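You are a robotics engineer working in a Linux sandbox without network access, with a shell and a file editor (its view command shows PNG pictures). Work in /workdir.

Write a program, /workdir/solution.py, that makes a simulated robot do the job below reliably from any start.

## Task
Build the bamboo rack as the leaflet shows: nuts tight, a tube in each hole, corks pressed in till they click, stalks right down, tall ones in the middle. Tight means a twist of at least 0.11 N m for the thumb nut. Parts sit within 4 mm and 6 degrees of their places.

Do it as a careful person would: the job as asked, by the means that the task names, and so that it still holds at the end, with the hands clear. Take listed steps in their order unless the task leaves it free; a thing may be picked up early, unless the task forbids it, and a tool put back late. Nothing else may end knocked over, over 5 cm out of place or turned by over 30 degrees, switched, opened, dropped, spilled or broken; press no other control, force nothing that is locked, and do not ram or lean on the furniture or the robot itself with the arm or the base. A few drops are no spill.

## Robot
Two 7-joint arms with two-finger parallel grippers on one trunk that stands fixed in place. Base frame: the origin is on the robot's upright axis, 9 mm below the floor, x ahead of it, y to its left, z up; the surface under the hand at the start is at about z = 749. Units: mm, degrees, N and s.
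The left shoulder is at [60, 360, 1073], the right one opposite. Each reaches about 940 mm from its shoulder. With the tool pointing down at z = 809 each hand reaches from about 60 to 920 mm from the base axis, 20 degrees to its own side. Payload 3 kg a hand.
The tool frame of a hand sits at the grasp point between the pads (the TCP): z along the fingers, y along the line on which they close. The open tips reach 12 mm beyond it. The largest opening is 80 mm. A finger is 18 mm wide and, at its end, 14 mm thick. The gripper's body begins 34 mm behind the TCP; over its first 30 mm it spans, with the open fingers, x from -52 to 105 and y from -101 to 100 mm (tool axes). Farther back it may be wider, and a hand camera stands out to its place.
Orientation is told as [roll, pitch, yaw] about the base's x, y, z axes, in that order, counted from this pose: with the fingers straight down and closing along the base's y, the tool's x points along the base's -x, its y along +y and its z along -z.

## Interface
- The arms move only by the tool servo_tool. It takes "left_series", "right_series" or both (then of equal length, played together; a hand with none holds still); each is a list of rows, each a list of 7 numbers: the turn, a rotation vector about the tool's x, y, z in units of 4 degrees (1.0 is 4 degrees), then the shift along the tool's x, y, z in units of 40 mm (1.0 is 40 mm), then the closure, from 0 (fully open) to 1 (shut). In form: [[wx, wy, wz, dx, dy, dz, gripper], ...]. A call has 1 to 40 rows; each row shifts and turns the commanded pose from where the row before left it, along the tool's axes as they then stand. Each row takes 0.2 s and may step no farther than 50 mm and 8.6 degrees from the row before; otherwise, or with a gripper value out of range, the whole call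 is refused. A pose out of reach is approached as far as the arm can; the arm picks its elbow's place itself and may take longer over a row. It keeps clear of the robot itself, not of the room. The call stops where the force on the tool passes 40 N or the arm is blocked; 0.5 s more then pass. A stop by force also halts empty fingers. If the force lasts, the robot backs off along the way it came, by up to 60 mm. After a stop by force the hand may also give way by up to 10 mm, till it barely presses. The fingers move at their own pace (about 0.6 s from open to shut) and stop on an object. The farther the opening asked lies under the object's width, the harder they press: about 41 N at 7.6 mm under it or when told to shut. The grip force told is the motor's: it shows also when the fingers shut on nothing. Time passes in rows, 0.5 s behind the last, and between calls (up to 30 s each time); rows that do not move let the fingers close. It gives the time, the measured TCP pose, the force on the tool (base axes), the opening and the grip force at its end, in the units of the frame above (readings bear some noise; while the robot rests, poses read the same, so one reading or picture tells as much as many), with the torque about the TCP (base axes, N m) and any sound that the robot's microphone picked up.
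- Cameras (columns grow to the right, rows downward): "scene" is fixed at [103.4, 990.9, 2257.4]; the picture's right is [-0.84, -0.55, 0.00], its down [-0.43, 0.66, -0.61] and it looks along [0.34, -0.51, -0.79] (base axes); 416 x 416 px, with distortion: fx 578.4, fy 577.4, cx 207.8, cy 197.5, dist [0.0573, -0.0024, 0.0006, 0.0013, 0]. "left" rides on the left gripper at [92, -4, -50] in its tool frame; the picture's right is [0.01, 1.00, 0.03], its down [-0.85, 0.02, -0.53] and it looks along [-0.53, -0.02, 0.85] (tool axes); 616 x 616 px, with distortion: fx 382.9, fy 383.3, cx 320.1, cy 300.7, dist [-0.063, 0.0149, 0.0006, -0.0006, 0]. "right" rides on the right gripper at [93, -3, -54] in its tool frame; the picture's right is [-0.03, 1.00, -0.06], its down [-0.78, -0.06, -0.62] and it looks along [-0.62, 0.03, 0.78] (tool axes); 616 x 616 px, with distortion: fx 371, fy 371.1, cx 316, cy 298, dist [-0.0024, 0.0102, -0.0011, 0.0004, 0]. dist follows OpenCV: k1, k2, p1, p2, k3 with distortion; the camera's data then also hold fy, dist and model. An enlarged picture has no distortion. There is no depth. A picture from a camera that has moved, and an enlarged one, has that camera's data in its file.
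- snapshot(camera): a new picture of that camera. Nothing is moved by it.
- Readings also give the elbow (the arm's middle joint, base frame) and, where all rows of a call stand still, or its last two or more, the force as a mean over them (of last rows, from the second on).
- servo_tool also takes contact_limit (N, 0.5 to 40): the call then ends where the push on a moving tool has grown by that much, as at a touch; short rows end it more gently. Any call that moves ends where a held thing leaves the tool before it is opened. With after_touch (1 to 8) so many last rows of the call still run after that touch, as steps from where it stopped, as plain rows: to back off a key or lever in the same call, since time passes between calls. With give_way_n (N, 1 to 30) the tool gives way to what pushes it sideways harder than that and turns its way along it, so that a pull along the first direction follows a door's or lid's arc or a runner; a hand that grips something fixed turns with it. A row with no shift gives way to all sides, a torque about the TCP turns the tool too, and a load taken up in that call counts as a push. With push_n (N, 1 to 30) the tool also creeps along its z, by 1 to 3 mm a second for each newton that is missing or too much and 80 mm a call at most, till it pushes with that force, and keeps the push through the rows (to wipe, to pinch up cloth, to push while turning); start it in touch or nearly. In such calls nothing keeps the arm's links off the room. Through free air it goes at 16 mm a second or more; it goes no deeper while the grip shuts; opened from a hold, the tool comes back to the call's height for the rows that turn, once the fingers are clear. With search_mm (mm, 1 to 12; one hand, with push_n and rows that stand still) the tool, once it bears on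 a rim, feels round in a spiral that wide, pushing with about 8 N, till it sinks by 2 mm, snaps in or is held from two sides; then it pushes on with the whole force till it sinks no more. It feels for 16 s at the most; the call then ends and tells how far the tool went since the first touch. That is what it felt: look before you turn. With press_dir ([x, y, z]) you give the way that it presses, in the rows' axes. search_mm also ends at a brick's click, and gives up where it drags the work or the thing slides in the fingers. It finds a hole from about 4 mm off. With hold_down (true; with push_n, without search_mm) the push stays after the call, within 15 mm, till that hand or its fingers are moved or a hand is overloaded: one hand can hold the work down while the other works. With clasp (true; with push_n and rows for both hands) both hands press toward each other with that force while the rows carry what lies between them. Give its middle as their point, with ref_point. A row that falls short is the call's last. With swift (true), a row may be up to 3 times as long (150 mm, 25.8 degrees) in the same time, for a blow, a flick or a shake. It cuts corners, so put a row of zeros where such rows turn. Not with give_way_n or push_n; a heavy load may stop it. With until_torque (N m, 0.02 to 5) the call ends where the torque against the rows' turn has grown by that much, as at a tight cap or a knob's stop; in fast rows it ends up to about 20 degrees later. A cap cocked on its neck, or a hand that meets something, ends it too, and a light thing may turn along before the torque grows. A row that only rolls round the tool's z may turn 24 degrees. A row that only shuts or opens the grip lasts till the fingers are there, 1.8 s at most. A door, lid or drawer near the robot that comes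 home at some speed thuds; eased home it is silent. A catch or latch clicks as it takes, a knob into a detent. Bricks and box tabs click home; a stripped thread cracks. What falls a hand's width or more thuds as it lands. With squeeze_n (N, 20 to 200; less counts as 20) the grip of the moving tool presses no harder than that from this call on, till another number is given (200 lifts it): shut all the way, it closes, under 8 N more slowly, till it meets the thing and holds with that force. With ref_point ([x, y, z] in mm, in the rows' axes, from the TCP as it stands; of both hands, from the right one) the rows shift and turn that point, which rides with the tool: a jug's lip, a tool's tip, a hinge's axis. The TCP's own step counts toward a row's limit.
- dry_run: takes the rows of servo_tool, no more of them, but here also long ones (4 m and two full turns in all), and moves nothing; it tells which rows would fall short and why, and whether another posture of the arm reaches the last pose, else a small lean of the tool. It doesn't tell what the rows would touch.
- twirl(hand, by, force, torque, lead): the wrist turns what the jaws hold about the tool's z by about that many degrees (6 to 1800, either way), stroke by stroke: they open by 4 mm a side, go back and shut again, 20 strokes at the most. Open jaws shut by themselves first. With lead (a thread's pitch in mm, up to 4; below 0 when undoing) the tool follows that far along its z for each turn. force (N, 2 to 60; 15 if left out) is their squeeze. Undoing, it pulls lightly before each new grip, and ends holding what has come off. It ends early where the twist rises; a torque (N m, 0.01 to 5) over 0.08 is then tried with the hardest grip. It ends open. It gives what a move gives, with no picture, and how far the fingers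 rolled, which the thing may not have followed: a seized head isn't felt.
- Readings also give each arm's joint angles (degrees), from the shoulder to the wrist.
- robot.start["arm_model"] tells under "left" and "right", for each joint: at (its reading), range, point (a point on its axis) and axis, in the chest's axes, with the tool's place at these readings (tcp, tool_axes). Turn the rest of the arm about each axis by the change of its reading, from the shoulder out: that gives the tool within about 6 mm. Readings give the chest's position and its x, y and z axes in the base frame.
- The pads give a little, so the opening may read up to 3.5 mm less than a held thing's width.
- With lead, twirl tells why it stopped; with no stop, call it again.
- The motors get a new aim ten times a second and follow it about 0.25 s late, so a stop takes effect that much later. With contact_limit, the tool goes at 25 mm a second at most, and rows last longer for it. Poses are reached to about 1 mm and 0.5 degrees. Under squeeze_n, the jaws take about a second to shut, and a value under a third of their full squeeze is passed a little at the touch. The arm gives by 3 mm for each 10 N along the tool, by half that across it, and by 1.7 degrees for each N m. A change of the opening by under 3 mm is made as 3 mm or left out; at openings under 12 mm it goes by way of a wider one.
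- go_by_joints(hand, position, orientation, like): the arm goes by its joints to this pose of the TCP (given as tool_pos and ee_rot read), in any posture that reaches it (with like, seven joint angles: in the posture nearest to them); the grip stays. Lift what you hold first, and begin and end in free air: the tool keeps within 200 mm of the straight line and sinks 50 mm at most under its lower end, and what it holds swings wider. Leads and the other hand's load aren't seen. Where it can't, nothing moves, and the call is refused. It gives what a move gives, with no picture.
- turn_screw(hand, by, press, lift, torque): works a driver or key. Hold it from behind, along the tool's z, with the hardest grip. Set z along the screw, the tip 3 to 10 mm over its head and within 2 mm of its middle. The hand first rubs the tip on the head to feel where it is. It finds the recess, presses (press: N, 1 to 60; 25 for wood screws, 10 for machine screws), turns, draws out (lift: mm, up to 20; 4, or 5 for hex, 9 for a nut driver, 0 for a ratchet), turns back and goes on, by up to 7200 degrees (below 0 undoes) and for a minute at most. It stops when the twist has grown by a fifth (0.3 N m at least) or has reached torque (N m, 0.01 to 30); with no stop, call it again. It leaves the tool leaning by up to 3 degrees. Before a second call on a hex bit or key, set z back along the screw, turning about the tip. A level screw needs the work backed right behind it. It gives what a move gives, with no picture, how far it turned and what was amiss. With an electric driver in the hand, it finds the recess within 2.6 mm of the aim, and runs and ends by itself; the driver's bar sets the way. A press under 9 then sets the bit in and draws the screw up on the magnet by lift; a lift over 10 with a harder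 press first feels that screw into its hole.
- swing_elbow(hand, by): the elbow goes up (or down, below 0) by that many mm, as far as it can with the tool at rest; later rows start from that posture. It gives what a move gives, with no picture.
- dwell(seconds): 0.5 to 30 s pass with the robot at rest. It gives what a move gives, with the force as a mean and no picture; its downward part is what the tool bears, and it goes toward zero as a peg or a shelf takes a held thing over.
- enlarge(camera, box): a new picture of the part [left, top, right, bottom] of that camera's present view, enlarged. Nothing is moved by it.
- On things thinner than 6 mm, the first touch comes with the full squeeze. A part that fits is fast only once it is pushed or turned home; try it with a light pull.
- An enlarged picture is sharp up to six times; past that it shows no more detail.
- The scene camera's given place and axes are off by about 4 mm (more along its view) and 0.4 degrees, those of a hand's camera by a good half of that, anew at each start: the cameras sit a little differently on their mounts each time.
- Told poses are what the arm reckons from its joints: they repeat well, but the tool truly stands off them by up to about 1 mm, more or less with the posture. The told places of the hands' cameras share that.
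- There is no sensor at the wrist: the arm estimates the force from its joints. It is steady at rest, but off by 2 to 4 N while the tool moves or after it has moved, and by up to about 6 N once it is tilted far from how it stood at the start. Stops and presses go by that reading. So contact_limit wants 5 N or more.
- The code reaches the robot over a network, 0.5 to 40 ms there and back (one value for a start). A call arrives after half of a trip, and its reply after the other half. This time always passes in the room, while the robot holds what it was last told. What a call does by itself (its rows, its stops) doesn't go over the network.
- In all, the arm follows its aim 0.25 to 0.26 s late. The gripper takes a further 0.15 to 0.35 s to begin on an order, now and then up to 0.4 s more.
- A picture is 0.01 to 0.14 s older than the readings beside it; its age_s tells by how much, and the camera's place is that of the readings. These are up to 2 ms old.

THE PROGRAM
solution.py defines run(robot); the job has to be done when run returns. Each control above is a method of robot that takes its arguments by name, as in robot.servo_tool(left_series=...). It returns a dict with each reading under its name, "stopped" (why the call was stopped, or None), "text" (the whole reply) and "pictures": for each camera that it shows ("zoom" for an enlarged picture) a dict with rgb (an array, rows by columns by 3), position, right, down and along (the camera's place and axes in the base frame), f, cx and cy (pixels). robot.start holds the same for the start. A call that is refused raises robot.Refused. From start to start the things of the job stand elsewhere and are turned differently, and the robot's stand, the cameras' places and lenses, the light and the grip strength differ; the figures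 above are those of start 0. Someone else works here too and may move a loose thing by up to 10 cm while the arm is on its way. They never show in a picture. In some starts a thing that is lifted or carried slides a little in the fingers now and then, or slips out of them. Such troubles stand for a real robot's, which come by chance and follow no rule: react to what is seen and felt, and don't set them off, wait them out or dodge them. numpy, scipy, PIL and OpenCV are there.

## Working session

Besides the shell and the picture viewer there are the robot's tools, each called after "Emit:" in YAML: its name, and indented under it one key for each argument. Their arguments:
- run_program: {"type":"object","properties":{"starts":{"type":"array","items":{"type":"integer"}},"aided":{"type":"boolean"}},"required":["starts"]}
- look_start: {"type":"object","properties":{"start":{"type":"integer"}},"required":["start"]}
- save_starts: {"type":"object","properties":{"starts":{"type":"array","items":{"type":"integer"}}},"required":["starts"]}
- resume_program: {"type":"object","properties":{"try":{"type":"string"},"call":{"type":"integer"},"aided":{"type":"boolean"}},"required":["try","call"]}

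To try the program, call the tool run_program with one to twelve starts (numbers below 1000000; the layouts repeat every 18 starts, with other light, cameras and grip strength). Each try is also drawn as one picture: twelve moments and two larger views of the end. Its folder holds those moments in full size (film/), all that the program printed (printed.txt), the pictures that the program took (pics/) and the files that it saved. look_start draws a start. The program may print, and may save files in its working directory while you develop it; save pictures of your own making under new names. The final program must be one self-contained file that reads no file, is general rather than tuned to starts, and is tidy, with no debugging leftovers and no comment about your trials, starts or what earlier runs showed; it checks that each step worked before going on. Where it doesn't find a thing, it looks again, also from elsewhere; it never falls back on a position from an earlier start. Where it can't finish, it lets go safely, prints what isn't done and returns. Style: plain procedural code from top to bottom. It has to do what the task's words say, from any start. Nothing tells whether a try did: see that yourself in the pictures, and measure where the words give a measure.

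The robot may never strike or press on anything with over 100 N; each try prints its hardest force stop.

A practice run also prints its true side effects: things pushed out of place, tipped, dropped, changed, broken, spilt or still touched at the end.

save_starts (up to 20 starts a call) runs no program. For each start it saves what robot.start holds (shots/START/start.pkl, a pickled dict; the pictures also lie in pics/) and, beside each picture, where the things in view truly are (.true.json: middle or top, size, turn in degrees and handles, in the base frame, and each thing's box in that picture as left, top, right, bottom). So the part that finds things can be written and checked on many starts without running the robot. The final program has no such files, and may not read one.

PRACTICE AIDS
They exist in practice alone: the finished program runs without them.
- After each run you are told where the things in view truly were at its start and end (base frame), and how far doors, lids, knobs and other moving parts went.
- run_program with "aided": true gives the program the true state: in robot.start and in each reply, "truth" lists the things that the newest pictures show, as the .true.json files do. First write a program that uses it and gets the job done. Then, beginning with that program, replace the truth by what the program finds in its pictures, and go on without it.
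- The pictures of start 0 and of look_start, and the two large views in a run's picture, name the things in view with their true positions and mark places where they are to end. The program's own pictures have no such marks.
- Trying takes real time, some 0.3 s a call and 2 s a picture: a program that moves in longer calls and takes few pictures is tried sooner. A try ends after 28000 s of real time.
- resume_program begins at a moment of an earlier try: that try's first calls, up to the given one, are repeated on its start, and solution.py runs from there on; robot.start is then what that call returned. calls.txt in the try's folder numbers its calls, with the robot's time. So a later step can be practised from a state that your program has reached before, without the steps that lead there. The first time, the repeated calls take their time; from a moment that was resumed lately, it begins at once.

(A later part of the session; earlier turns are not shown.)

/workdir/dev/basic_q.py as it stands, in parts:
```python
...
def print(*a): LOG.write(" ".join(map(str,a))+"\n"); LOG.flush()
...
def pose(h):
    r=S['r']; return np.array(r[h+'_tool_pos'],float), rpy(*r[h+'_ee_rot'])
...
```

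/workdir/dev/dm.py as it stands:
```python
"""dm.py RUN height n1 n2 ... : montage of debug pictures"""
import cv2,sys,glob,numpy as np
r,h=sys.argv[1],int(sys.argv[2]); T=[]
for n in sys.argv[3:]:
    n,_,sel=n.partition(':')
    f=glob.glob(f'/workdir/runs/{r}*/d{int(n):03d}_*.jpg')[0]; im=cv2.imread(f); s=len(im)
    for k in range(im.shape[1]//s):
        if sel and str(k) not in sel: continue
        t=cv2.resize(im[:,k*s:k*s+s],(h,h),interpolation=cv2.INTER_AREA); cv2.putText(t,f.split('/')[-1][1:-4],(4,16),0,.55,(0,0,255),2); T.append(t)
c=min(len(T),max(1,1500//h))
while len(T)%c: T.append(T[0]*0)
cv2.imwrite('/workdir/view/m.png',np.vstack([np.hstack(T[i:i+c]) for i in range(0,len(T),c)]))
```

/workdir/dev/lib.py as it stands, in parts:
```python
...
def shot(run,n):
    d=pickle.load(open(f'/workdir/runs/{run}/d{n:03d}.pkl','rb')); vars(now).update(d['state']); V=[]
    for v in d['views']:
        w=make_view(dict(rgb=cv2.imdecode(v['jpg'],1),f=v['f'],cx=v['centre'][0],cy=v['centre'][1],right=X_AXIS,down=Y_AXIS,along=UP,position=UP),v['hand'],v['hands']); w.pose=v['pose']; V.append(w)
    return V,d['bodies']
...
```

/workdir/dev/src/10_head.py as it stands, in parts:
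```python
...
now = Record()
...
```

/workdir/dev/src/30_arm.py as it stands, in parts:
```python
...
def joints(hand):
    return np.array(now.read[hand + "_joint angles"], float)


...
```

```bash
cd /workdir; cat > dev/lg.sh <<'EOF'
#!/bin/bash
# lg.sh RUN [width]
grep -vE " pic |survey|watch" /workdir/runs/$1*/log.txt | grep -vE "servo . [0-9]+ \[\] .*w[0-9.]+ $" | sed -e 's/; the commanded pose is now the measured one//' -e 's/stopped in row/st/' -e 's/ (left hand)//' -e 's/ (right hand)//' -e 's/contact_limit/CL/' -e 's/tool went since the first touch//' -e 's/  */ /g'| cut -c1-${2:-190}
EOF
chmod +x dev/lg.sh; dev/lg.sh 020 | grep -vE "=====|CL 8|squeeze"; cat view/t5.txt
```

```text
 94 81 #32 sighted base 0.88 [0.09 0.41 0.01 0 0 -0]
 105 94 #39 slid 0.84 [1.03 -4.41 -0.03 0 0 0.11]
 108 94 #39 plan sleeve left lean 0 [0 0 43.1] pick <[606.6 291.3 798.9] z[0 0 -1] x170> 27.7 6.39 put <[590.2 128.3 812.4] z[0 0 -1] x160> 27.7 7.56 True
 112 100 #41 sighted sleeve 0.86 [0.05 0.27 -0.16 0 0 -0]
 129 118 #51 measured 0.88 [-0.47 -0.07 0.64 0.04 0.16 0] rack 0.82 [-0.19 -0.31 -0.06 0 0 -0.06] host 0.82 [-0.19 -0.31 -0.06 0 0 -0.06]
 129 118 #51 error [-0.62 -0.62 -11.9 -0.17 -0.31 -0]
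 122 #53 . servo l 22 [[CL 9]] -> [590.8 128.6 870.4] F[-0.9 -2 -1.2] w12.7 st 10: CONTACT
 132 122 #53 inserted [0.65 0.39 57.9 0 0.01 -0]
 143 #54 . servo l 12 [[push_n 9] [press_dir [-0 0 1]] [search_mm 2]] -> [592.4 127.5 809] F[-0.6 2 4.2] w12.7 the left : [1.0, -1.0, -3.5]
 161 143 #54 inserted [2.25 -0.71 -3.51 0 -0 -0.02]
 164 146 #58 in place [sleeve 112.5 21] 0.86 [0.88 0.09 0.26 -0.05 -0.04 -0]
 168 146 #58 plan sleeve left lean 45 [9.06 0 42.1] pick <[721.9 337.5 798.1] z[0.7 -0.12 -0.71] x-9> 18.7 16.5 put <[716.9 -57.4 811.4] z[-0.24 -0.66 -0.71] x-109> 27.7 9.24 True
 175 158 #60 sighted sleeve 0.83 [0.31 -0.62 -0.08 0 0 -0]
 197 177 #69 measured 0.52 [-0.43 -0.22 0.98 0.09 -0.08 0.07] rack 0.65 [1.67 1.42 0.3 0 0 -1.46] host 0.65 [1.67 1.42 0.3 0 0 -1.46]
 197 177 #69 error [-4.16 -3.59 -13.3 0.13 -0 -0]
 200 178 #72 measured 0.34 [0.12 0.2 -0.19 -0.01 -0.07 0.01] rack 0.59 [-0.11 -0.05 0.26 0 0 -0.03] host 0.59 [-0.11 -0.05 0.26 0 0 -0.03]
 200 178 #72 error [0.26 -0.38 -6.35 0.06 0.01 0]
 203 180 #75 measured 0.35 [0.01 -0.08 0.7 0.03 0.01 0.03] rack 0.59 [0.67 -0.75 0.04 0 0 0.01] host 0.59 [0.67 -0.75 0.04 0 0 0.01]
 203 180 #75 error [0.27 -0.39 -6.22 0.09 0.05 0]
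 186 #77 . servo l 22 [[CL 9]] -> [712.1 -61 811.2] F[-1.3 -0.2 0.2] w12.3 
 210 186 #77 inserted [-0.11 -0.05 0.45 -0 -0 0]
 213 188 #81 in place [sleeve -112.5 21] 0.78 [-0.33 0.23 1.26 -0.01 0.06 -0]
 213 188 #81 plan rail left lean 0 [12.5 0 7.4] pick <[688.5 361.9 772.9] z[0 0 -1] x-96> 57.2 7.9 put <[656.5 18.9 826.4] z[0 0 -1] x121> 57.2 7.47 True
 217 194 #84 sighted rail 0.93 [-0.26 0.71 -0.03 0 -0 -0]
 243 215 #94 measured 0.61 [0.25 0.58 -0.07 -0.39 -0.3 0.04] rack 0.59 [0.34 0.19 -0.45 0 0 0.17] host 0.53 [0.34 0.19 -0.45 0 0 0.17]
 243 215 #94 error [0.26 -0.71 -12.4 -0.15 0.3 -0.06]
 219 #96 . servo l 12 [[CL 9]] -> [656.9 18.3 826] F[-1.6 -1.2 4.2] w43.2 
 248 219 #96 inserted [0.32 -0.21 0.26 0.01 -0 -0]
 252 222 #100 in place [rail 0 69] 0.83 [0.48 -0.25 0.48 -0.18 0.11 -0.06]
 253 222 #100 plan nut right lean 0 [0 0 14.5] pick <[609 -279.3 769.6] z[0 0 -1] x-170> 34.8 6.41 put <[590.8 128.2 847.6] z[0 0 -1] x-139> 34.8 7.65 True
 256 226 #102 sighted nut 0.75 [1.47 0.41 -0.21 0 0 0]
 275 246 #112 measured 0.41 [-0.22 0.19 -0.19 0.07 0.68 0] rack 0.55 [-0.64 -0.25 0.96 0 0 -0.06] host 0.67 [-0.64 -0.25 0.96 0 0 -0.06]
 275 246 #112 error [1.88 1.72 -12.5 0.28 -0.39 0]
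 278 247 #115 measured 0.38 [0.07 0.09 -0.08 0.01 0.34 0] rack 0.56 [-0.1 0.09 0.21 0 0 -0.05] host 0.65 [-0.1 0.09 0.21 0 0 -0.05]
 278 247 #115 error [1 -0.27 -5.86 0.04 -0.39 -0]
 251 #117 . servo r 11 [[CL 9]] -> [591.7 129.7 847.5] F[-1.9 1.1 6.8] w19.9 
 282 251 #117 inserted [-0.31 0.28 0.39 -0 0.01 -0]
 287 254 #121 in place [nut 112.5 77.5] 0.68 [-0.51 -0.11 6.77 -0.33 0.28 0]
 289 255 #124 over 0.46 [-0.36 -0.28 0.21 0 0 0]
 291 255 #126 in place [nut 112.5 77.5] 0.64 [-0.54 -0.27 6.49 -0.78 0.93 0.01]
 257 #127 . servo r 6 [[CL 9]] -> [591.3 128.9 848.7] F[0.1 1.2 2.2] w30.9 
 319 #128 . twirl r 0 [[by 1800] [lead 1] [torque 0.28]] -> [591.5 128.8 846.2] F[0.2 2.8 2.6] w32.1 fingers rolled: 1010.0 | strokes: 7
 378 #129 . twirl r 0 [[by 1800] [lead 1] [torque 0.28]] -> [590.3 128.5 843.5] F[0.5 0.7 -0.5] w32.1 fingers rolled: 900.0 | strokes: 6
 426 #130 . twirl r 0 [[by 1800] [lead 1] [torque 0.28]] -> [590.7 128.2 842.5] F[-2 1.1 1.6] w31.7 fingers rolled: 450.0 | strokes: 5 | stopped: the twist at the wrist rose to the torque as
 479 426 #132 in place [nut 112.5 77.5] 0.54 [1.2 -0.05 0.28 -0.4 1.45 0]
 438 #133 . twirl r 0 [[by 131.8] [force 25]] -> [591 128.2 842.5] F[-0.9 -0.5 1.4] w29.8 fingers rolled: 18.0 | strokes: 2 | stopped: it turns too hard, or the strokes slip, at about 0.28 N
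 495 439 #134 plan nut right lean 0 [0 0 14.5] pick <[616 -136.2 769.7] z[0 0 -1] x-160> 34.8 6.8 put <[709.7 -68.1 848.8] z[0 0 -1] x-159> 34.8 7.58 True
 499 443 #137 sighted nut 0.74 [0.7 0.59 -0.2 0 0 -0]
 509 452 #144 measured 0.51 [-1.78 -0.05 1.23 -0.12 -0.42 -0] rack 0.5 [1.18 1.24 0 0 0 -1.16] host 0.58 [1.18 1.24 0 0 0 -1.16]
 509 452 #144 error [-2.13 -3.88 -13.2 0.21 0.52 0]
 512 453 #147 measured 0.45 [-0.1 0.23 0.1 -0.14 -0.39 -0] rack 0.51 [-0.14 0.09 -0.08 0 0 -0.01] host 0.66 [-0.14 0.09 -0.08 0 0 -0.01]
 512 453 #147 error [-0.11 -0.42 -6.17 -0.33 0.42 0]
 457 #149 . servo r 11 [[CL 9]] -> [708 -71.6 853] F[-1.8 -1.1 0.6] w19.9 st 9: CONTACT
 516 457 #149 inserted [0.6 0.34 4.7 0 -0 0]
 460 #150 . servo r 12 [[push_n 9] [press_dir [-0.01 0 1]] [search_mm 2]] -> [708.4 -72 847.4] F[-0.8 1.7 2.2] w19.9 the right : [0.2, -0.6, -5.6] | st 12: it sank and bears again, or is hel
 522 460 #150 inserted [1 -0.06 -0.9 0 -0.01 0]
 525 463 #154 in place [nut -112.5 77.5] 0.71 [-1.59 -1.23 6.97 -0.43 0.58 -0]
 530 467 #158 over 0.5 [-1.28 -1.4 0.13 0 0 -0]
 532 467 #160 in place [nut -112.5 77.5] 0.6 [-1.45 -1.29 6.44 0.62 0.57 0.01]
 469 #161 . servo r 6 [[CL 9]] -> [706.8 -73.3 848.5] F[-1.3 0.8 0.9] w30.9 
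 531 #162 . twirl r 0 [[by 1800] [lead 1] [torque 0.28]] -> [707.1 -73.3 845.7] F[-1.1 -0.2 1] w32.0 fingers rolled: 1020.0 | strokes: 7
 591 #163 . twirl r 0 [[by 1800] [lead 1] [torque 0.28]] -> [706.1 -75.2 843.9] F[-0.8 2.3 1.5] w31.9 fingers rolled: 890.0 | strokes: 6
 645 #164 . twirl r 0 [[by 1800] [lead 1] [torque 0.28]] -> [706.5 -75.2 842.3] F[-1.5 0.5 1.6] w29.6 fingers rolled: 454.0 | strokes: 6 | stopped: the twist at the wrist rose to the torque 
 729 645 #166 in place [nut -112.5 77.5] 0.43 [-1.88 -3.35 -0.99 -0.18 -0.02 0]
 656 #167 . twirl r 0 [[by 127.8] [force 25]] -> [706.5 -75.1 842.4] F[-1.1 1.9 -0.3] w29.6 fingers rolled: 2.0 | strokes: 2 | stopped: it turns too hard, or the strokes slip, at about 0.37 
 746 657 #168 plan tube left lean 0 [0 0 89.1] pick <[740.8 297.7 844.5] z[0 0 -1] x170> 41.5 7.59 put <[612.4 94.6 850.4] z[0 0 -1] x150> 41.5 6.91 True
 750 662 #170 sighted tube 0.74 [0.23 -0.02 0.05 -0 0 0]
 769 682 #180 measured 0.69 [-0 -0.02 -0.37 0.08 -0.09 0] rack 0.78 [0.01 0.16 -0.51 0 0 -0.48] host 0.78 [0.14 0.22 -0.55 0 0 -0.48]
 769 682 #180 error [-0.55 -4.26 -11.6 -0.07 -0.11 0]
 771 683 #183 measured 0.71 [0.47 -0.12 0.08 -0.04 0.05 -0] rack 0.77 [-0.1 -0.05 0.02 0 0 -0.03] host 0.75 [-0.07 -0.1 0.05 0 0 -0.03]
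 771 683 #183 error [-0.62 0.24 -5.78 -0.13 -0.13 -0]
 689 #185 . servo l 22 [[CL 9]] -> [613.4 90.7 849.4] F[-2.1 -1.2 1.4] w27.0 
 778 689 #185 inserted [1.13 0.26 -1.16 0 0 0]
 782 691 #189 in place [tube 75 12] 0.7 [1.06 0.88 -1.43 0.18 0.06 0]
 783 691 #189 plan tube left lean 0 [0 0 89.1] pick <[753.6 409.1 844.5] z[0 0 -1] x-149> 41.5 8.06 put <[636.6 46.3 849.9] z[0 0 -1] x150> 41.5 7.28 True
 786 696 #191 sighted tube 0.74 [0.24 0.23 -0.02 -0 0 0]
 796 706 #198 measured 0.67 [0.2 -0.53 -0.49 0.19 -0.12 0] rack 0.7 [0 -0.2 -0.13 0 0 -0.01] host 0.74 [-0.05 -0.19 -0.08 0 0 -0.01]
 797 706 #198 error [-0.26 0.2 -11.5 0.17 -0.09 -0]
 712 #200 . servo l 22 [[CL 9]] -> [637.5 46.4 848.4] F[0.1 -1.1 1.7] w27.6 
 804 712 #200 inserted [0.7 0.17 -1.33 -0 0 -0]
 808 715 #204 in place [tube 25 12] 0.63 [0.42 0.49 -1.12 0.04 0.13 -0]
 808 715 #204 plan tube left lean 0 [0 0 89.1] pick <[761.4 459.4 844.2] z[0.01 0 -1] x-169> 41.5 7.82 put <[661.7 1.61 849.8] z[0 0 -1] x150> 41.5 7.67 True
 812 719 #206 sighted tube 0.7 [0.23 0.2 0.03 -0 -0 0]
 831 737 #215 measured 0.67 [0.05 0.59 0.16 -0.25 0.25 0] rack 0.71 [0.15 -0.04 -0.2 0 0 -0] host 0.75 [0.08 0.03 -0.17 0 0 -0]
 831 737 #215 error [0.94 -0.69 -13.4 -0.22 -0.07 0]
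 743 #217 . servo l 22 [[CL 9]] -> [661.3 1.3 848.4] F[0 -0.5 2.6] w27.2 
 838 743 #217 inserted [-0.44 -0.05 0.32 0 0 -0]
 842 746 #221 in place [tube -25 12] 0.66 [-0.99 -0.09 -0.96 -0.03 0.14 0]
 842 746 #221 plan tube left lean 0 [0 0 89.1] pick <[850.7 336.4 837.9] z[0 0.01 -1] x179> 41.5 8.89 put <[686.9 -43 849.6] z[0 0 -1] x150> 41.5 8.1 True
 845 750 #223 sighted tube 0.63 [0.64 -0.1 -0.08 0 0 -0]
 858 760 #230 measured 0.64 [-0.42 0.04 0.14 -0.03 -0.16 0] rack 0.68 [-0.23 0.09 0.01 0 0 0.03] host 0.76 [-0.18 0.06 0.04 0 0 0.03]
 858 760 #230 error [-2.28 1.02 -11.8 0.45 0.05 -0]
 861 762 #233 measured 0.65 [0.18 0.14 0.02 -0.01 0.02 -0] rack 0.66 [0.07 0.02 -0.03 0 0 0.03] host 0.74 [0.13 0.06 -0.03 0 0 0.03]
 861 762 #233 error [-0.33 0.9 -6.94 0.43 0.04 0]
 768 #235 . servo l 22 [[CL 9]] -> [686.7 -42.4 850] F[-1.3 -1.7 -1.8] w26.9 
 868 768 #235 inserted [0.76 0.18 -0.83 -0 -0 0]
 872 770 #239 in place [tube -75 12] 0.64 [0.55 0.56 -0.93 0.12 0.06 -0]
 873 770 #239 plan cork right lean 0 [0 0 21.5] pick <[681.6 -306.3 777.5] z[0 0 -1] x180> 43.4 7.04 put <[611.4 90.7 873.4] z[0 0 -1] x-109> 43.4 7.77 True
 876 775 #241 sighted cork 0.86 [-0.17 0.15 0.12 0 0 0]
 899 797 #251 measured 0.55 [-0.13 0.24 0.18 0.01 0.17 -0] rack 0.59 [0.33 -0.31 0.05 0 0 -0.07] host 0.66 [0.92 -0.12 -0.22 -0.06 0.04 -0.07]
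 899 797 #251 error [1.88 1.29 -13.6 -0.07 -0.38 -0]
 902 798 #254 measured 0.55 [-0.05 0.14 0.13 -0.03 0.04 0] rack 0.57 [-0.06 -0.04 -0.07 0 0 -0.02] host 0.63 [-0.05 -0.11 -0.19 -0.12 0.05 -0.02]
 902 798 #254 error [0.18 0.59 -7.23 0.22 0.01 0]
 802 #256 . servo r 11 [[CL 9]] -> [612.5 91.4 875] F[-0.5 3.4 7.4] w28.9 
 907 802 #256 inserted [-0.48 -0.11 2.36 -0 -0 -0]
 804 #257 . servo r 12 [[push_n 27] [press_dir [0 0.01 1]]] -> [612.9 92.3 865.1] F[-2.4 3.3 2.9] w27.4 heard: snap | st 7: the force on the tool passed its limit at 48 N (the readings are f
 915 806 #261 in place [cork 75 99.4] 0.74 [-0.96 -1.16 0.98 -0.23 0.06 0]
 916 806 #261 plan cork right lean 0 [0 0 21.5] pick <[695.2 -235.6 777.6] z[0 0 -1] x-170> 43.4 7.22 put <[636.9 46.6 873.4] z[0 0 -1] x-109> 43.4 7.74 True
 920 812 #263 sighted cork 0.86 [-0.03 -0.09 0.07 0 0 -0]
 932 824 #270 measured 0.49 [0.01 0.29 -0 -0 0.14 0] rack 0.54 [0.54 -0.9 0.24 0 0 0.14] host 0.63 [0.69 -0.53 -0.13 -0.04 0.01 0.14]
 932 824 #270 error [-0.12 0.76 -12.2 0.1 0.17 0]
 828 #272 . servo r 11 [[CL 9]] -> [639.5 48.3 876.7] F[-2.2 0.8 1.3] w27.0 st 10: CONTACT
 936 828 #272 inserted [1.86 0.47 3.93 -0 -0 -0]
 845 #273 . servo r 12 [[push_n 9] [press_dir [0 0 1]] [search_mm 2]] -> [640.7 48 876.3] F[-1 0.6 10.2] w27.0 the right : [1.0, -0.2, -0.3]
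 981 845 #273 inserted [3.06 0.17 3.53 0 -0.01 -0.01]
 862 #274 . servo r 12 [[push_n 9] [press_dir [0.01 0.01 1]] [search_mm 2]] -> [641.2 46.8 876.2] F[0.1 3 10.1] w27.0 the right : [0.4, -1.0, -0.1]
1025 862 #274 inserted [3.56 -1.03 3.43 0.01 -0.01 -0.02]
 879 #275 . servo r 12 [[push_n 9] [press_dir [0.01 0.01 1]] [search_mm 3]] -> [639.9 47 876.2] F[0.1 -1.2 9.7] w26.9 the right : [-1.5, 0.2, 0.1]
1068 879 #275 inserted [2.26 -0.83 3.43 -0 -0.01 -0]
1070 880 #276 SETBACK the cork would not go in
1074 881 #279 measured 0.52 [-0.18 -0.11 0.43 0.21 -0.46 -0] rack 0.49 [-0.05 -0.27 0.25 0 0 0.07] host 0.29 [-0.87 -2 0.19 -0.51 0.75 0.07]
1074 881 #279 error [1.64 -1.64 -12.6 -0.17 0.18 -0]
1078 883 #282 measured 0.49 [0.18 -0.18 0.24 0.08 0.09 -0] rack 0.46 [0.27 -0.2 -0.08 0 0 0.07] host 0.3 [0.32 -0.65 -0.32 -0.12 -0.02 0.07]
1078 883 #282 error [-0.21 -0.24 -6.44 -0.01 -0.22 -0]
 886 #284 . servo r 11 [[CL 9]] -> [640.4 46.1 879.5] F[-1.4 1.6 1.6] w26.9 st 8: CONTACT
1083 886 #284 inserted [0.99 0.43 7.26 0 0 0]
 903 #285 . servo r 12 [[push_n 9] [press_dir [-0.01 -0.01 1]] [search_mm 2]] -> [640.8 44.6 879.6] F[1.4 2 9.5] w26.9 the right : [0.1, -1.7, 0.0]
1125 903 #285 inserted [1.39 -1.07 7.36 0.01 0 -0.02]
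 920 #286 . servo r 12 [[push_n 9] [press_dir [-0 -0.01 1]] [search_mm 2]] -> [639.6 43.6 879.3] F[0.9 0.9 9.9] w26.9 the right : [-1.3, -0.9, -0.1]
1167 920 #286 inserted [0.19 -2.07 7.06 0 -0 -0.02]
 936 #287 . servo r 12 [[push_n 9] [press_dir [0 -0 1]] [search_mm 3]] -> [639.8 45.6 879.4] F[-1.5 -2.1 11.2] w26.9 the right : [0.1, 2.0, 0.1]
1210 936 #287 inserted [0.39 -0.07 7.16 -0 0 -0.02]
1212 938 #288 SETBACK the cork would not go in
1218 941 #292 measured 0.52 [0.47 -0.03 -0.18 0.1 0.63 0.01] rack 0.46 [0.27 -0.54 -0.01 0 0 -0.15] host 0.52 [0.19 1.5 -0.16 0.47 -0.65 -0.15]
1218 941 #292 error [-0.58 0.57 -12.1 0.78 -0.19 0]
 945 #294 . servo r 11 [[CL 9]] -> [638.3 49.2 876.2] F[-0.6 0.8 9.4] w26.9 
1225 945 #294 inserted [0.44 1.91 3.93 0 -0.01 0]
 962 #295 . servo r 12 [[push_n 9] [press_dir [0.01 0 1]] [search_mm 2]] -> [637.4 48.2 876.3] F[-0.7 0.5 8.1] w26.9 the right : [-0.8, -0.6, 0.0]
1270 962 #295 inserted [-0.46 0.91 4.03 -0 -0.01 -0.02]
 978 #296 . servo r 12 [[push_n 9] [press_dir [0.01 0 1]] [search_mm 2]] -> [637.6 47.2 876.3] F[-1.9 2.9 9.1] w26.9 the right : [0.1, -1.3, 0.0]
1314 978 #296 inserted [-0.26 -0.09 4.03 -0 -0.01 -0.02]
 995 #297 . servo r 12 [[push_n 9] [press_dir [0.01 -0 1]] [search_mm 3]] -> [639.3 44.9 871.9] F[-1.6 2.3 8.2] w26.9 the right : [1.6, -2.3, -4.4]
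1360 995 #297 inserted [1.44 -2.39 -0.37 0 -0.01 0.02]
 998 #298 . servo r 12 [[push_n 27] [press_dir [0.02 0 1]]] -> [639.9 46.2 870.7] F[-3.8 0.4 25.7] w26.9 heard: snap
1374 1002 #302 in place [cork 25 99.4] 0.67 [1.98 -0.17 0.84 -0.43 -0.22 0.01]
1375 1002 #302 plan cork right lean -15 [-0.83 0 23.4] pick <[722.2 -339.8 779.3] z[0.26 0 -0.97] x180> 43.4 7.53 put <[662 -1.34 875.6] z[0.09 0.24 -0.97] x-109> 43.4 7.91 True
1380 1008 #304 sighted cork 0.85 [-0.24 0.3 0.1 0 0 -0]
1392 1020 #311 measured 0.45 [0.12 -0.08 -0.81 0.22 0.66 -0.06] rack 0.46 [0.05 -0.28 -0.02 0 0 -0.03] host 0.45 [-0.44 0.07 -0.53 0.19 0.02 -0.03]
1392 1020 #311 error [0.1 0.72 -11.5 0.73 0.08 -0]
 1024 #313 . servo r 11 [[CL 9]] -> [661.7 0 879.9] F[0.4 1.9 -0.7] w28.9 st 11: CONTACT
1397 1024 #313 inserted [-0.23 0.98 4.6 -0 0 0]
 1041 #314 . servo r 12 [[push_n 9] [press_dir [0.27 -0.01 0.96]] [search_mm 2]] -> [662.7 -2.4 874.1] F[-0.2 2.3 2.4] w28.9 the right : [0.5, -2.9, -5.9] | st 12: it sank and bears again, o
1429 1041 #314 inserted [0.77 -1.42 -1.2 0.01 -0.01 0.01]
 1044 #315 . servo r 12 [[push_n 27] [press_dir [0.28 -0 0.96]]] -> [664.9 -0.8 864.5] F[-4.5 -2.7 25.7] w29.2 heard: snap
1441 1047 #319 in place [cork -25 99.4] 0.75 [1.55 -0.08 0.55 -0.93 -0.3 0.01]
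1441 1047 #319 plan cork right lean 15 [0.83 0 23.4] pick <[683.9 -140.7 779.3] z[-0.13 0.22 -0.97] x120> 43.4 8.78 put <[688.3 -45.5 875.6] z[-0.25 0.04 -0.97] x170> 43.4 7.82 True
1446 1054 #321 sighted cork 0.89 [0.04 -0.01 0.02 0 0 -0]
1462 1068 #329 measured 0.49 [1.43 -0.49 -0.62 0.91 0.36 0.23] rack 0.5 [-0.36 -0.23 0.03 0 0 -0.13] host 0.45 [-0.26 0.82 -0.17 -0.04 -0.1 -0.13]
1462 1068 #329 error [3.4 0.55 -13.1 0.75 -0.6 0]
1464 1069 #332 measured 0.5 [0 -0.12 -0.01 0.11 -0.03 0.02] rack 0.46 [-0.11 0.04 0.08 0 0 -0.04] host 0.36 [-0.37 -0.1 -0.46 -0.17 0.34 -0.04]
1465 1069 #332 error [0.21 0.32 -6.62 0.18 -0.06 0]
 1073 #334 . servo r 11 [[CL 9]] -> [692.8 -44.9 874.3] F[-1.4 1.2 5.1] w26.9 
1470 1073 #334 inserted [0.71 0.16 0.06 -0 0 0]
 1076 #335 . servo r 12 [[push_n 27] [press_dir [-0.25 -0.02 0.97]]] -> [693.6 -45 869.7] F[-6.4 -2.5 27.3] w27.0 heard: snap
1483 1079 #339 in place [cork -75 99.4] 0.41 [-0.12 -0.43 -0.11 0.36 -0.56 -0.02]
1486 1079 #339 plan short stalk right lean 90 [5.36 0 121.7] pick <[791.2 -330.5 876.1] z[0.17 0.98 0] x132> 25.3 8.94 put <[607.1 88.2 887.1] z[1 0 0] x0> 25.3 9.66 True
1494 1090 #341 sighted short stalk 0.65 [0.25 2.23 0.02 -0 -0 -0]
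1525 1121 #351 measured 0.73 [-0.72 0.26 0.02 0 0.02 -0.16] rack 0.59 [-0.48 1.28 0.89 0 0 0.16] host 0.72 [-1.41 0.48 0.92 0.38 -0.02 0.16]
1525 1121 #351 error [3.84 2.09 -14.6 0.14 -0.31 0]
1528 1122 #354 measured 0.74 [-0.13 -0.43 0.31 0 0 0.14] rack 0.46 [0.11 0.34 0.21 0 0 -0.13] host 0.26 [1.21 0.02 0.37 0.12 -0.03 -0.13]
1528 1122 #354 error [1.46 2.24 -5.93 0 -0.31 -0]
1531 1124 #357 measured 0.74 [0.26 -0.29 0.18 0 0.07 0.02] rack 0.27 [-0.23 0.66 0.3 0 0 0.08] host -0.1 [0.89 4.84 0.38 -0.05 0.05 0.07]
1531 1124 #357 SETBACK the rack is not where it was
1561 1148 #370 rack 0.63 <[649.1 20.3 749.5] z[0 0 1] x119>
1561 1148 #370 stock [[tall stalk <[782.6 -248.9 754.6] z[-0.01 0 1] x0> 0.68] [short stalk <[712 -116.5 753.1] z[0.98 -0.16 0.07] x56> 0.66] [tall stalk <[902.8 -297.1 759.4] z[-0.66 -0.75 
1570 1157 #373 measured 0.67 [0.06 0.59 0.04 -0 0.49 -0.33] rack 0.27 [-0.12 1.17 0.08 0 0 -0.4] host 0.01 [1.24 5.99 0.22 0 0.29 -0.37]
1570 1157 #373 SETBACK the rack is not where it was
1607 1192 #387 rack 0.63 <[648.6 20 749.1] z[0 0 1] x119>
1607 1192 #387 stock [[tall stalk <[782.6 -248.9 754.6] z[-0.01 0 1] x0> 0.68] [short stalk <[712 -116.5 753.1] z[0.98 -0.16 0.07] x56> 0.66] [tall stalk <[902.8 -297.1 759.4] z[-0.66 -0.75 
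1617 1200 #390 measured 0.72 [-0.21 0.56 -0.46 -0 0.33 -0.27] rack 0.27 [-0.12 1.5 0.28 0 0 -0.6] host -0.02 [2.92 7.73 0.33 0.12 0.12 -0.55]
1617 1200 #390 SETBACK the rack is not where it was
1644 1226 #403 rack 0.63 <[648.9 20 748.9] z[0 0 1] x119>
1644 1226 #403 stock [[tall stalk <[782.6 -248.9 754.6] z[-0.01 0 1] x0> 0.68] [short stalk <[712 -116.5 753.1] z[0.98 -0.16 0.07] x56> 0.66] [tall stalk <[902.8 -297.1 759.4] z[-0.66 -0.75 
 1235 #405 . servo r 12 [[CL 6]] -> [560.8 -188.2 763.9] F[-2.7 1.6 1.7] w10.7 st 12: CONTACT
1659 1238 #407 plan short stalk right lean 90 [5.36 0 121.7] pick <[560 -192.1 765.3] z[0 -0.05 -1] x-90> 25.3 7.38 put <[605.3 87.7 887.2] z[1 0.01 0] x-147> 25.3 9.62 True
1663 1243 #409 sighted short stalk 0.78 [1.59 2.33 0.07 -0 -0 0.01]
1679 1257 #416 measured 0.69 [0.14 0.29 0.23 -0.01 0.56 -0.06] rack 0.24 [0.01 1.2 0.64 0 0 -0.02] host -0.02 [1.57 5.48 0.76 -0.11 0.11 -0.02]
1679 1257 #416 SETBACK the rack is not where it was
1690 1268 #418 END
3 46s BASE [-30.   0.  40.] L>RELAY l0 h25 c8/8; strain 0.0; SLEEV L l-15 h40 c10/7; L l15 h40 c13/8; RAIL L l0 h7 c8/7; NUT R l0 h14 c7/8; R l-15 h16 c8/7; TUBE L l0 h84 c8/7; L l0 h84 c8/7; L l0 h84 c9/7; L l0 h84 c9/8; CORK R l0 h21 c7/8; R l-15 h23 c8/8; R l15 h23 c8/8; R l-15 h23 c9/7; SHORT L l90 h115 c11/9 13s; TALL  R l60 h148 c9/8; R l75 h148 c10/8; SHORT R l75 h116 c9/11
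4 77s BASE [-60. -30. -20.] R>RELAY l0 h25 c10/9; strain 0.0; SLEEV L l0 h41 c7/7; L l-30 h41 c9/8; RAIL L l0 h7 c11/7; NUT L l0 h14 c8/6; R l0 h14 c8/8; TUBE L l0 h85 c8/7; L l-15 h85 c9/7; L l90 h82 c9/18; L>RELAY l90 h82 c17/9 15s; R l0 h85 c7/8; CORK R l0 h21 c8/8; R l0 h21 c8/8; R l-15 h23 c8/8; R l0 h21 c15/8; SHORT R l90 h116 c9/11; TALL  R l75 h149 c10/9; R l75 h149 c14/9; SHORT R>RELAY l110 h115 c12/7 29s; L l90 h116 c9/13
5 76s strain 6.5; SLEEV L l0 h40 c6/8; L l30 h40 c10/9; RAIL L l0 h7 c8/8; NUT L l0 h14 c8/7; L l-15 h16 c9/8; TUBE L l0 h84 c8/7; L l0 h84 c9/8; L l0 h84 c9/8; FAIL(no tube can be taken); CORK L l-15 h23 c9/7; L l-30 h24 c10/8; R l60 h23 c9/10; SHORT R>RELAY l90 h114 c12/9; CORK R l45 h24 c9/12; SHORT L l-75 h115 c7/12; TALL  R l75 h147 c9/11; R l60 h148 c10/11; SHORT L>RELAY l-45 h117 c16/9 31s; L l90 h114 c9/13
6 35s BASE [-90.  15.  50.] R>RELAY l0 h25 c8/8; strain 0.0; SLEEV L l0 h43 c6/9; R l0 h43 c8/8; RAIL L l0 h7 c8/8; NUT R l0 h14 c7/8; R l0 h14 c7/6; TUBE L l0 h89 c8/8; L l0 h89 c9/8; L l-15 h89 c9/8; L l30 h89 c11/10; CORK R l0 h21 c7/8; R l0 h21 c7/7; R l0 h21 c8/7; R l0 h21 c9/6; TALL  R l90 h126 c9/10 9s; SHORT R l90 h122 c9/11; R l-75 h123 c10/11; TALL  R l90 h126 c15/10
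7 109s BASE [ 0.  0. 30.] L>RELAY l0 h25 c8/8; strain 0.0; SLEEV L l0 h43 c7/7; L l0 h43 c10/9; RAIL L l0 h7 c7/7; NUT R l0 h14 c7/8; R l75 h14 c7/8; TUBE L l0 h90 c7/7; L l0 h90 c8/7; L l0 h90 c8/7; L l0 h90 c8/8; CORK R l0 h21 c7/8; R l0 h21 c8/8; R l0 h21 c8/8; SHORT R>RELAY l-90 h123 c12/7 11s; CORK R l-15 h23 c8/8; SHORT R l90 h123 c9/11; TALL  R l60 h159 c11/9; SHORT R l75 h124 c10/11; TALL  R>RELAY l135 h49 c15/13 65s; R l90 h126 c9/13
8 34s BASE [-30.  15.   0.] L>RELAY l0 h25 c8/8; strain 4.0; SLEEV L l0 h42 c6/9; L l0 h42 c6/7; RAIL L l0 h7 c8/7; NUT L l0 h14 c10/8; R l0 h14 c8/8; TUBE L l0 h87 c7/8; L l0 h87 c8/7; L l0 h87 c8/7; L l0 h87 c9/7; CORK L l0 h21 c8/8; L l-15 h23 c12/7; R l-15 h23 c9/8; R l15 h23 c9/9; TALL  R l75 h153 c9/10; R l90 h122 c11/10; SHORT R l90 h119 c9/11; L l75 h120 c13/11
9 50s BASE [-60.  75. -30.] L>RELAY l0 h25 c8/8; strain 0.0; SLEEV L l0 h42 c7/7; TUBE L>RELAY l-15 h87 c9/7 16s; SLEEV L l-15 h42 c11/9; RAIL L l-12 h7 c10/8; NUT R l0 h14 c7/8; R l0 h14 c7/8; TUBE L l0 h87 c7/7; L l0 h87 c8/7; L l0 h87 c9/8; L l-15 h87 c9/8; CORK R l0 h21 c7/8; R l0 h21 c7/8; R l0 h21 c7/8; R l0 h21 c7/8; SHORT R l90 h119 c9/12; TALL  R l-90 h137 c9/13; SHORT R l90 h119 c9/11; TALL  R l90 h122 c15/17
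10 63s BASE [-75. -30.   0.] R>RELAY l0 h25 c8/7; strain 0.0; SLEEV L l0 h40 c6/9; TUBE L>RELAY l0 h84 c9/7 16s; SLEEV L l-15 h40 c10/8; RAIL L l0 h7 c8/8; NUT R l0 h14 c6/8; R l0 h14 c8/6; TUBE L l0 h84 c7/8; L l0 h84 c8/8; L l0 h84 c9/8; L l-15 h83 c9/9; CORK R l0 h21 c7/8; R l0 h21 c7/7; R l0 h21 c7/7; R l-15 h23 c9/6; TALL  R l60 h147 c8/8 10s; R l75 h147 c9/8 8s; SHORT R l90 h114 c9/9 10s; R l90 h114 c8/14
11 26s BASE [-105.    0.  -90.] R>RELAY l0 h25 c12/9; strain 0.3; SLEEV L l0 h43 c6/8; L l-15 h43 c9/9; RAIL L l0 h7 c8/8; NUT R l0 h14 c8/8; R l15 h16 c8/8; TUBE L l0 h89 c8/7; L l0 h89 c9/7; L l-15 h89 c10/8; L l-15 h89 c9/8; CORK R l0 h21 c7/8; R l0 h21 c8/8; R l0 h21 c8/8; R l0 h21 c8/8; SHORT R l90 h121 c10/11; TALL  R l60 h157 c10/9; R l90 h155 c12/10; SHORT R l75 h122 c10/11
12 42s BASE [-60.  15.  50.] L>RELAY l0 h25 c10/9; strain 0.0; SLEEV L l-15 h43 c11/9; TUBE L>RELAY l0 h90 c8/7 16s; SLEEV L l-15 h43 c13/9; RAIL L l0 h7 c8/8; NUT R l0 h14 c7/8; R l0 h14 c7/6; TUBE L l0 h90 c7/8; L l0 h90 c8/8; L l0 h90 c8/8; L l0 h90 c8/8; CORK R l0 h21 c7/8; R l0 h21 c7/7; R l0 h21 c9/7; R l-15 h23 c8/6; SHORT R l90 h123 c9/12; TALL  R l60 h159 c9/8; R l-60 h159 c10/9; SHORT R l90 h123 c9/8
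13 102s BASE [-105.   45.  -10.] R>RELAY l0 h25 c9/8; strain 0.0; SLEEV L l0 h41 c7/8; L l0 h41 c7/9; TUBE L>RELAY l0 h86 c9/7; RAIL L l0 h7 c8/8; NUT R l0 h14 c6/8; R l0 h14 c7/7; TUBE L l0 h86 c7/7; L l0 h86 c8/7; L l0 h86 c8/8; L l-15 h86 c9/9; CORK R l0 h21 c7/8; R l0 h21 c7/8; R l0 h21 c7/8; R l0 h21 c7/8; SHORT R l90 h117 c10/11; TALL  R l-90 h150 c10/14; R>RELAY l-75 h89 c12/7 52s; L l90 h120 c9/11; SHORT R l75 h118 c16/11 24s
15 22s BASE [-60.   0.   0.] L>RELAY l0 h25 c9/8; strain 4.0; SLEEV L l0 h42 c6/9; L l0 h42 c6/7; RAIL L l0 h7 c10/7; NUT L l0 h14 c8/8; L l0 h14 c8/6; TUBE L l0 h86 c7/8; L l0 h86 c8/7; L l0 h86 c8/7; L l0 h86 c8/7; CORK L l0 h21 c8/7; L l0 h21 c9/7; L l-30 h24 c9/7; R>RELAY l-15 h23 c16/8; L l0 h21 c7/6; SHORT L l90 h118 c12/10; TALL  L l90 h121 c11/8; R l90 h151 c13/11; SHORT L l90 h118 c14/9
16 36s BASE [-120.  -45.   60.] L>RELAY l0 h25 c9/7; strain 0.0; SLEEV L l0 h42 c8/7; L l0 h42 c8/8; RAIL L l0 h7 c8/7; NUT L l0 h14 c9/6; R l15 h16 c7/7; TUBE L l0 h88 c8/7; L l0 h88 c8/7; L l0 h88 c9/7; FAIL(no tube can be taken); CORK L l0 h21 c9/6; R l0 h21 c7/7; R l-15 h23 c10/7; SHORT R>RELAY l90 h120 c9/8; CORK R l0 h21 c10/7; SHORT R l90 h120 c8/10; TALL  R l90 h153 c9/8; R l-90 h153 c9/9; SHORT R l-75 h121 c11/11
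17 42s BASE [-105.    0.   90.] L>RELAY l0 h25 c10/8; strain 0.0; SLEEV L l15 h43 c9/8; L l45 h42 c11/9; RAIL L l0 h7 c7/8; NUT R l0 h14 c8/8; R l0 h14 c8/7; TUBE L l0 h89 c7/7; L l0 h89 c8/7; L l0 h89 c9/8; L l0 h89 c9/8; CORK R l0 h21 c7/8; R l0 h21 c8/8; R l-15 h23 c8/8; R l0 h21 c16/8; SHORT R l90 h121 c10/11; TALL  R l60 h157 c9/9; R l60 h157 c10/8; SHORT R>RELAY l-75 h87 c10/8 18s; R l75 h122 c8/11
```

```bash
cd /workdir; grep -E " pic " runs/020*/log.txt | awk '{print $3,$5,$6}' | tail -32 | tr '\n' ';'; python3 dev/dm.py 020 480 $(grep -E " pic " runs/020*/log.txt | grep -E "#(341|351|357|270|282) " | awk '{print $5}')
```

```text
#223 36 pick;#230 37 align;#233 38 align;#239 39 check;#241 40 pick;#251 41 align;#254 42 align;#261 43 check;#263 44 pick;#270 45 align;#279 46 align;#282 47 align;#292 48 align;#302 49 check;#304 50 pick;#311 51 align;#319 52 check;#321 53 pick;#329 54 align;#332 55 align;#339 56 check;#341 57 pick;#351 58 align;#354 59 align;#357 60 align;#370 61 stock;#373 62 align;#387 63 stock;#390 64 align;#403 65 stock;#409 66 pick;#416 67 align;
```

View /workdir/view/m.png

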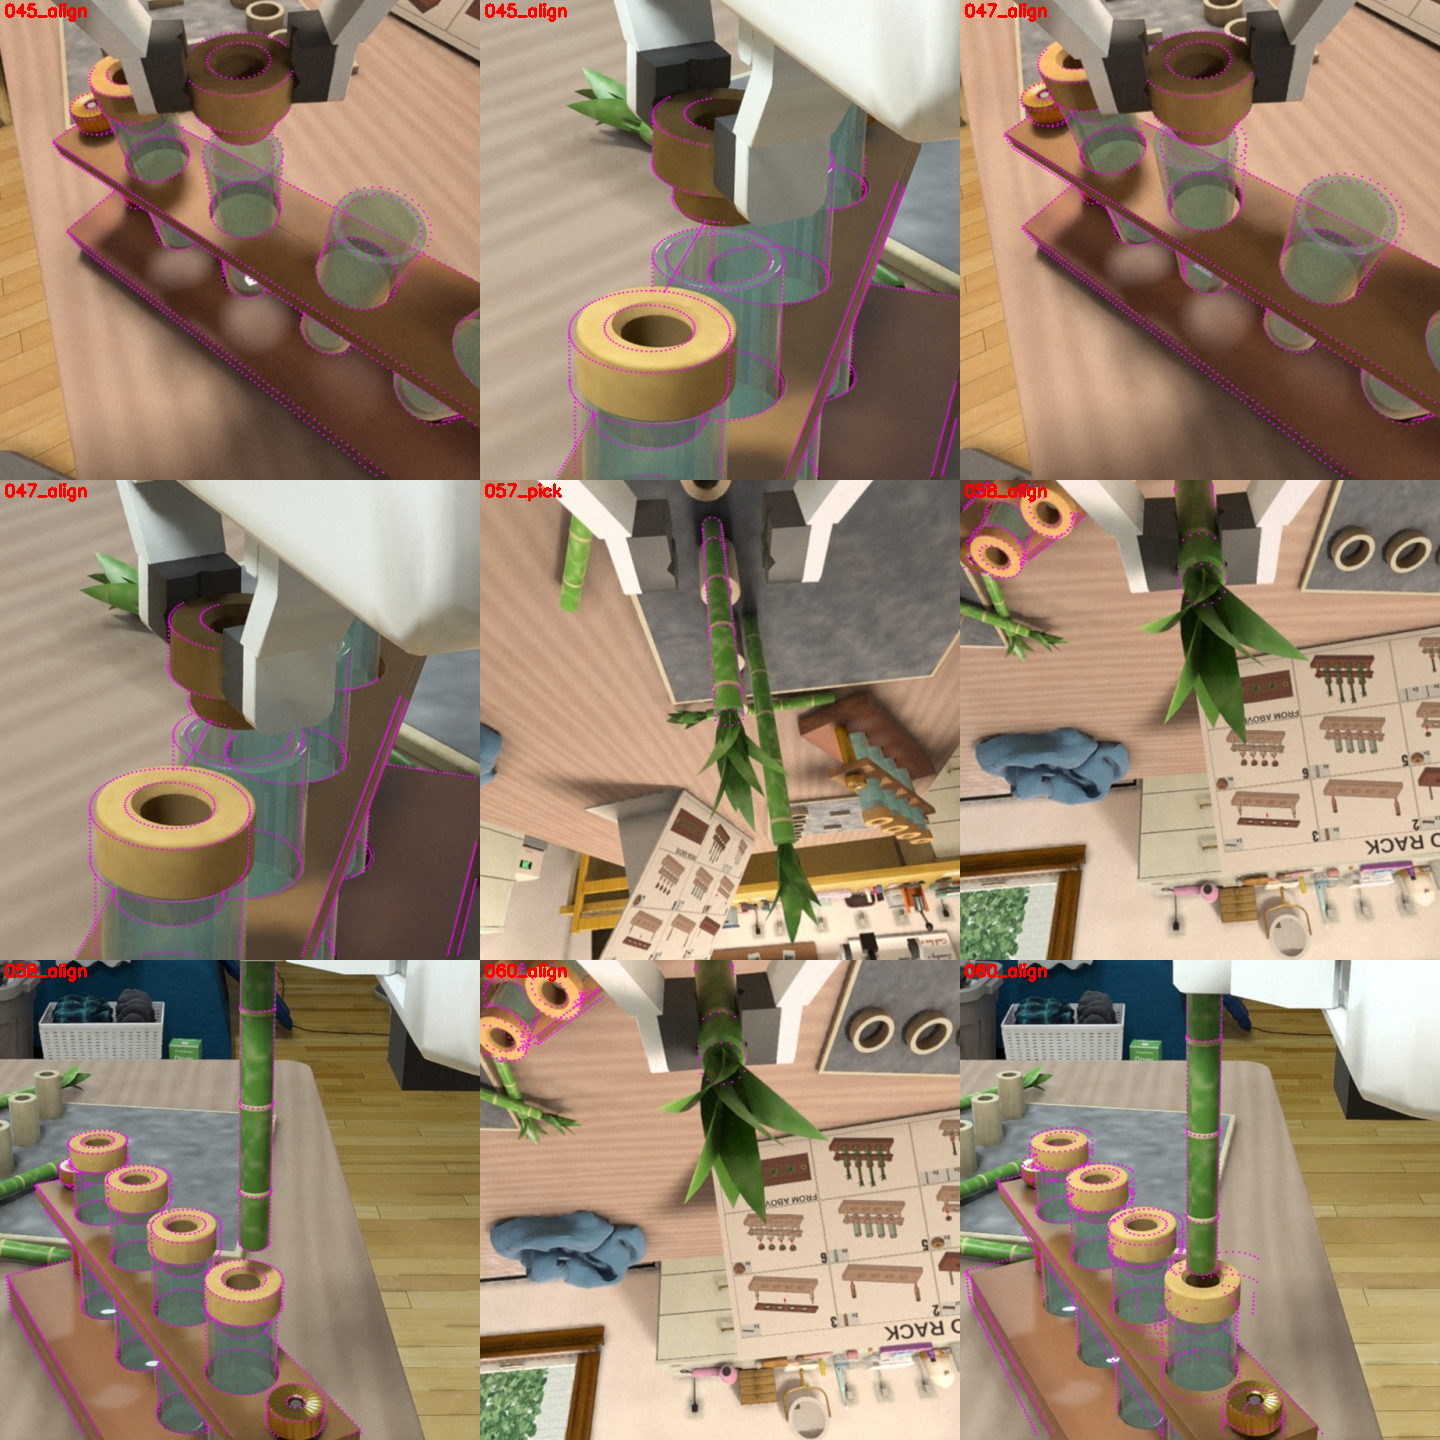

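```bash
cd /workdir; grep -E "#3(39|4[0-9]) " runs/020*/log.txt | cut -c1-170; ls runs/020*/film runs/020*/pics | head -20 | tr '\n' ' '; cd dev; python3 - <<'EOF'
from lib import *
for n in (45,55,58,60):
    V,B=shot('020_start19',n); R=now.base.pose[:3,:3]; print(n,abs(R@R.T-np.eye(3)).max())
V,B=shot('020_start19',57); print(joints('right'))
V,B=shot('020_start19',58); print(joints('right'))
EOF
```

```text
1483  1079 #339 in place [cork -75 99.4] 0.41 [-0.12 -0.43 -0.11 0.36 -0.56 -0.02]
1483  1079 #339 pic 56 check
1483  1079 #339 ===== [[short stalk 75 16.4] [tall stalk 25 16.4] [tall stalk -25 16.4] [short stalk -75 16.4]]
1486  1079 #339 plan short stalk right lean 90 [5.36 0 121.7] pick <[791.2 -330.5 876.1] z[0.17 0.98 0] x132> 25.3 8.94 put <[607.1 88.2 887.1] z[1 0 0] x0> 25.3 9.66 Tru
      1090 #340 . servo r 33 [] -> [780.9 -384.8 874.7] F[2.1 1.2 -1.5] w25.0 
1494  1090 #341 sighted short stalk 0.65 [0.25 2.23 0.02 -0 -0 -0]
1494  1090 #341 pic 57 pick
      1091 #342 . servo r 2 [] -> [785 -363 876.3] F[0.8 0.4 0] w25.0 
      1093 #343 . servo r 10 [[contact_limit 8]] -> [792.2 -327.6 875.9] F[0.1 1.2 -0.4] w25.0 
      1095 #344 . servo r 2 [[squeeze_n 20]] -> [792.1 -327.5 875.8] F[-0.2 1.4 -0.4] w10.7 
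      1096 #345 . servo r 5 [] -> [791.9 -327 924.1] F[2.1 2.3 -1.3] w10.7 
      1103 #346 . servo l 29 [] -> [379.3 519.6 1150.2] F[-0.1 -1 0.5] w80.0 
      1111 #347 . servo r 40 [] -> [685.4 -170.6 1052] F[-1.4 -1 2.5] w10.7 
      1117 #348 . servo r 26 [] -> [607.2 88.8 1004.1] F[3 0.2 5.1] w10.7 
1519  1117 #348 watch left 112 4.73 <[613.7 280.8 1047.1] z[0 -0.47 -0.88] x89>
      1121 #349 . servo l 15 [] -> [614.3 281.5 1047.1] F[0.6 -1.1 -0.5] w80.0 
runs/020_start19/film: 00_0s.png 01_31s.png 02_86s.png 03_112s.png 04_168s.png 05_211s.png 06_254s.png 07_448s.png 08_682s.png 09_845s.png 10_1068s.png 11_1268s.png  runs/020_start19/pics: 000_left.json 000_left.png 000_right.json 000_right.png 000_scene.json 45 2.8066402897319875e-06
55 0.0020481423758120787
58 0.006157553105688551
60 0.05722501681367853
[-19.4  64.4   0.2  68.5  83.7  96.7  46.8]
[  48.8   26.4    0.9  113.5 -123.1   65.3  -33.2]
```

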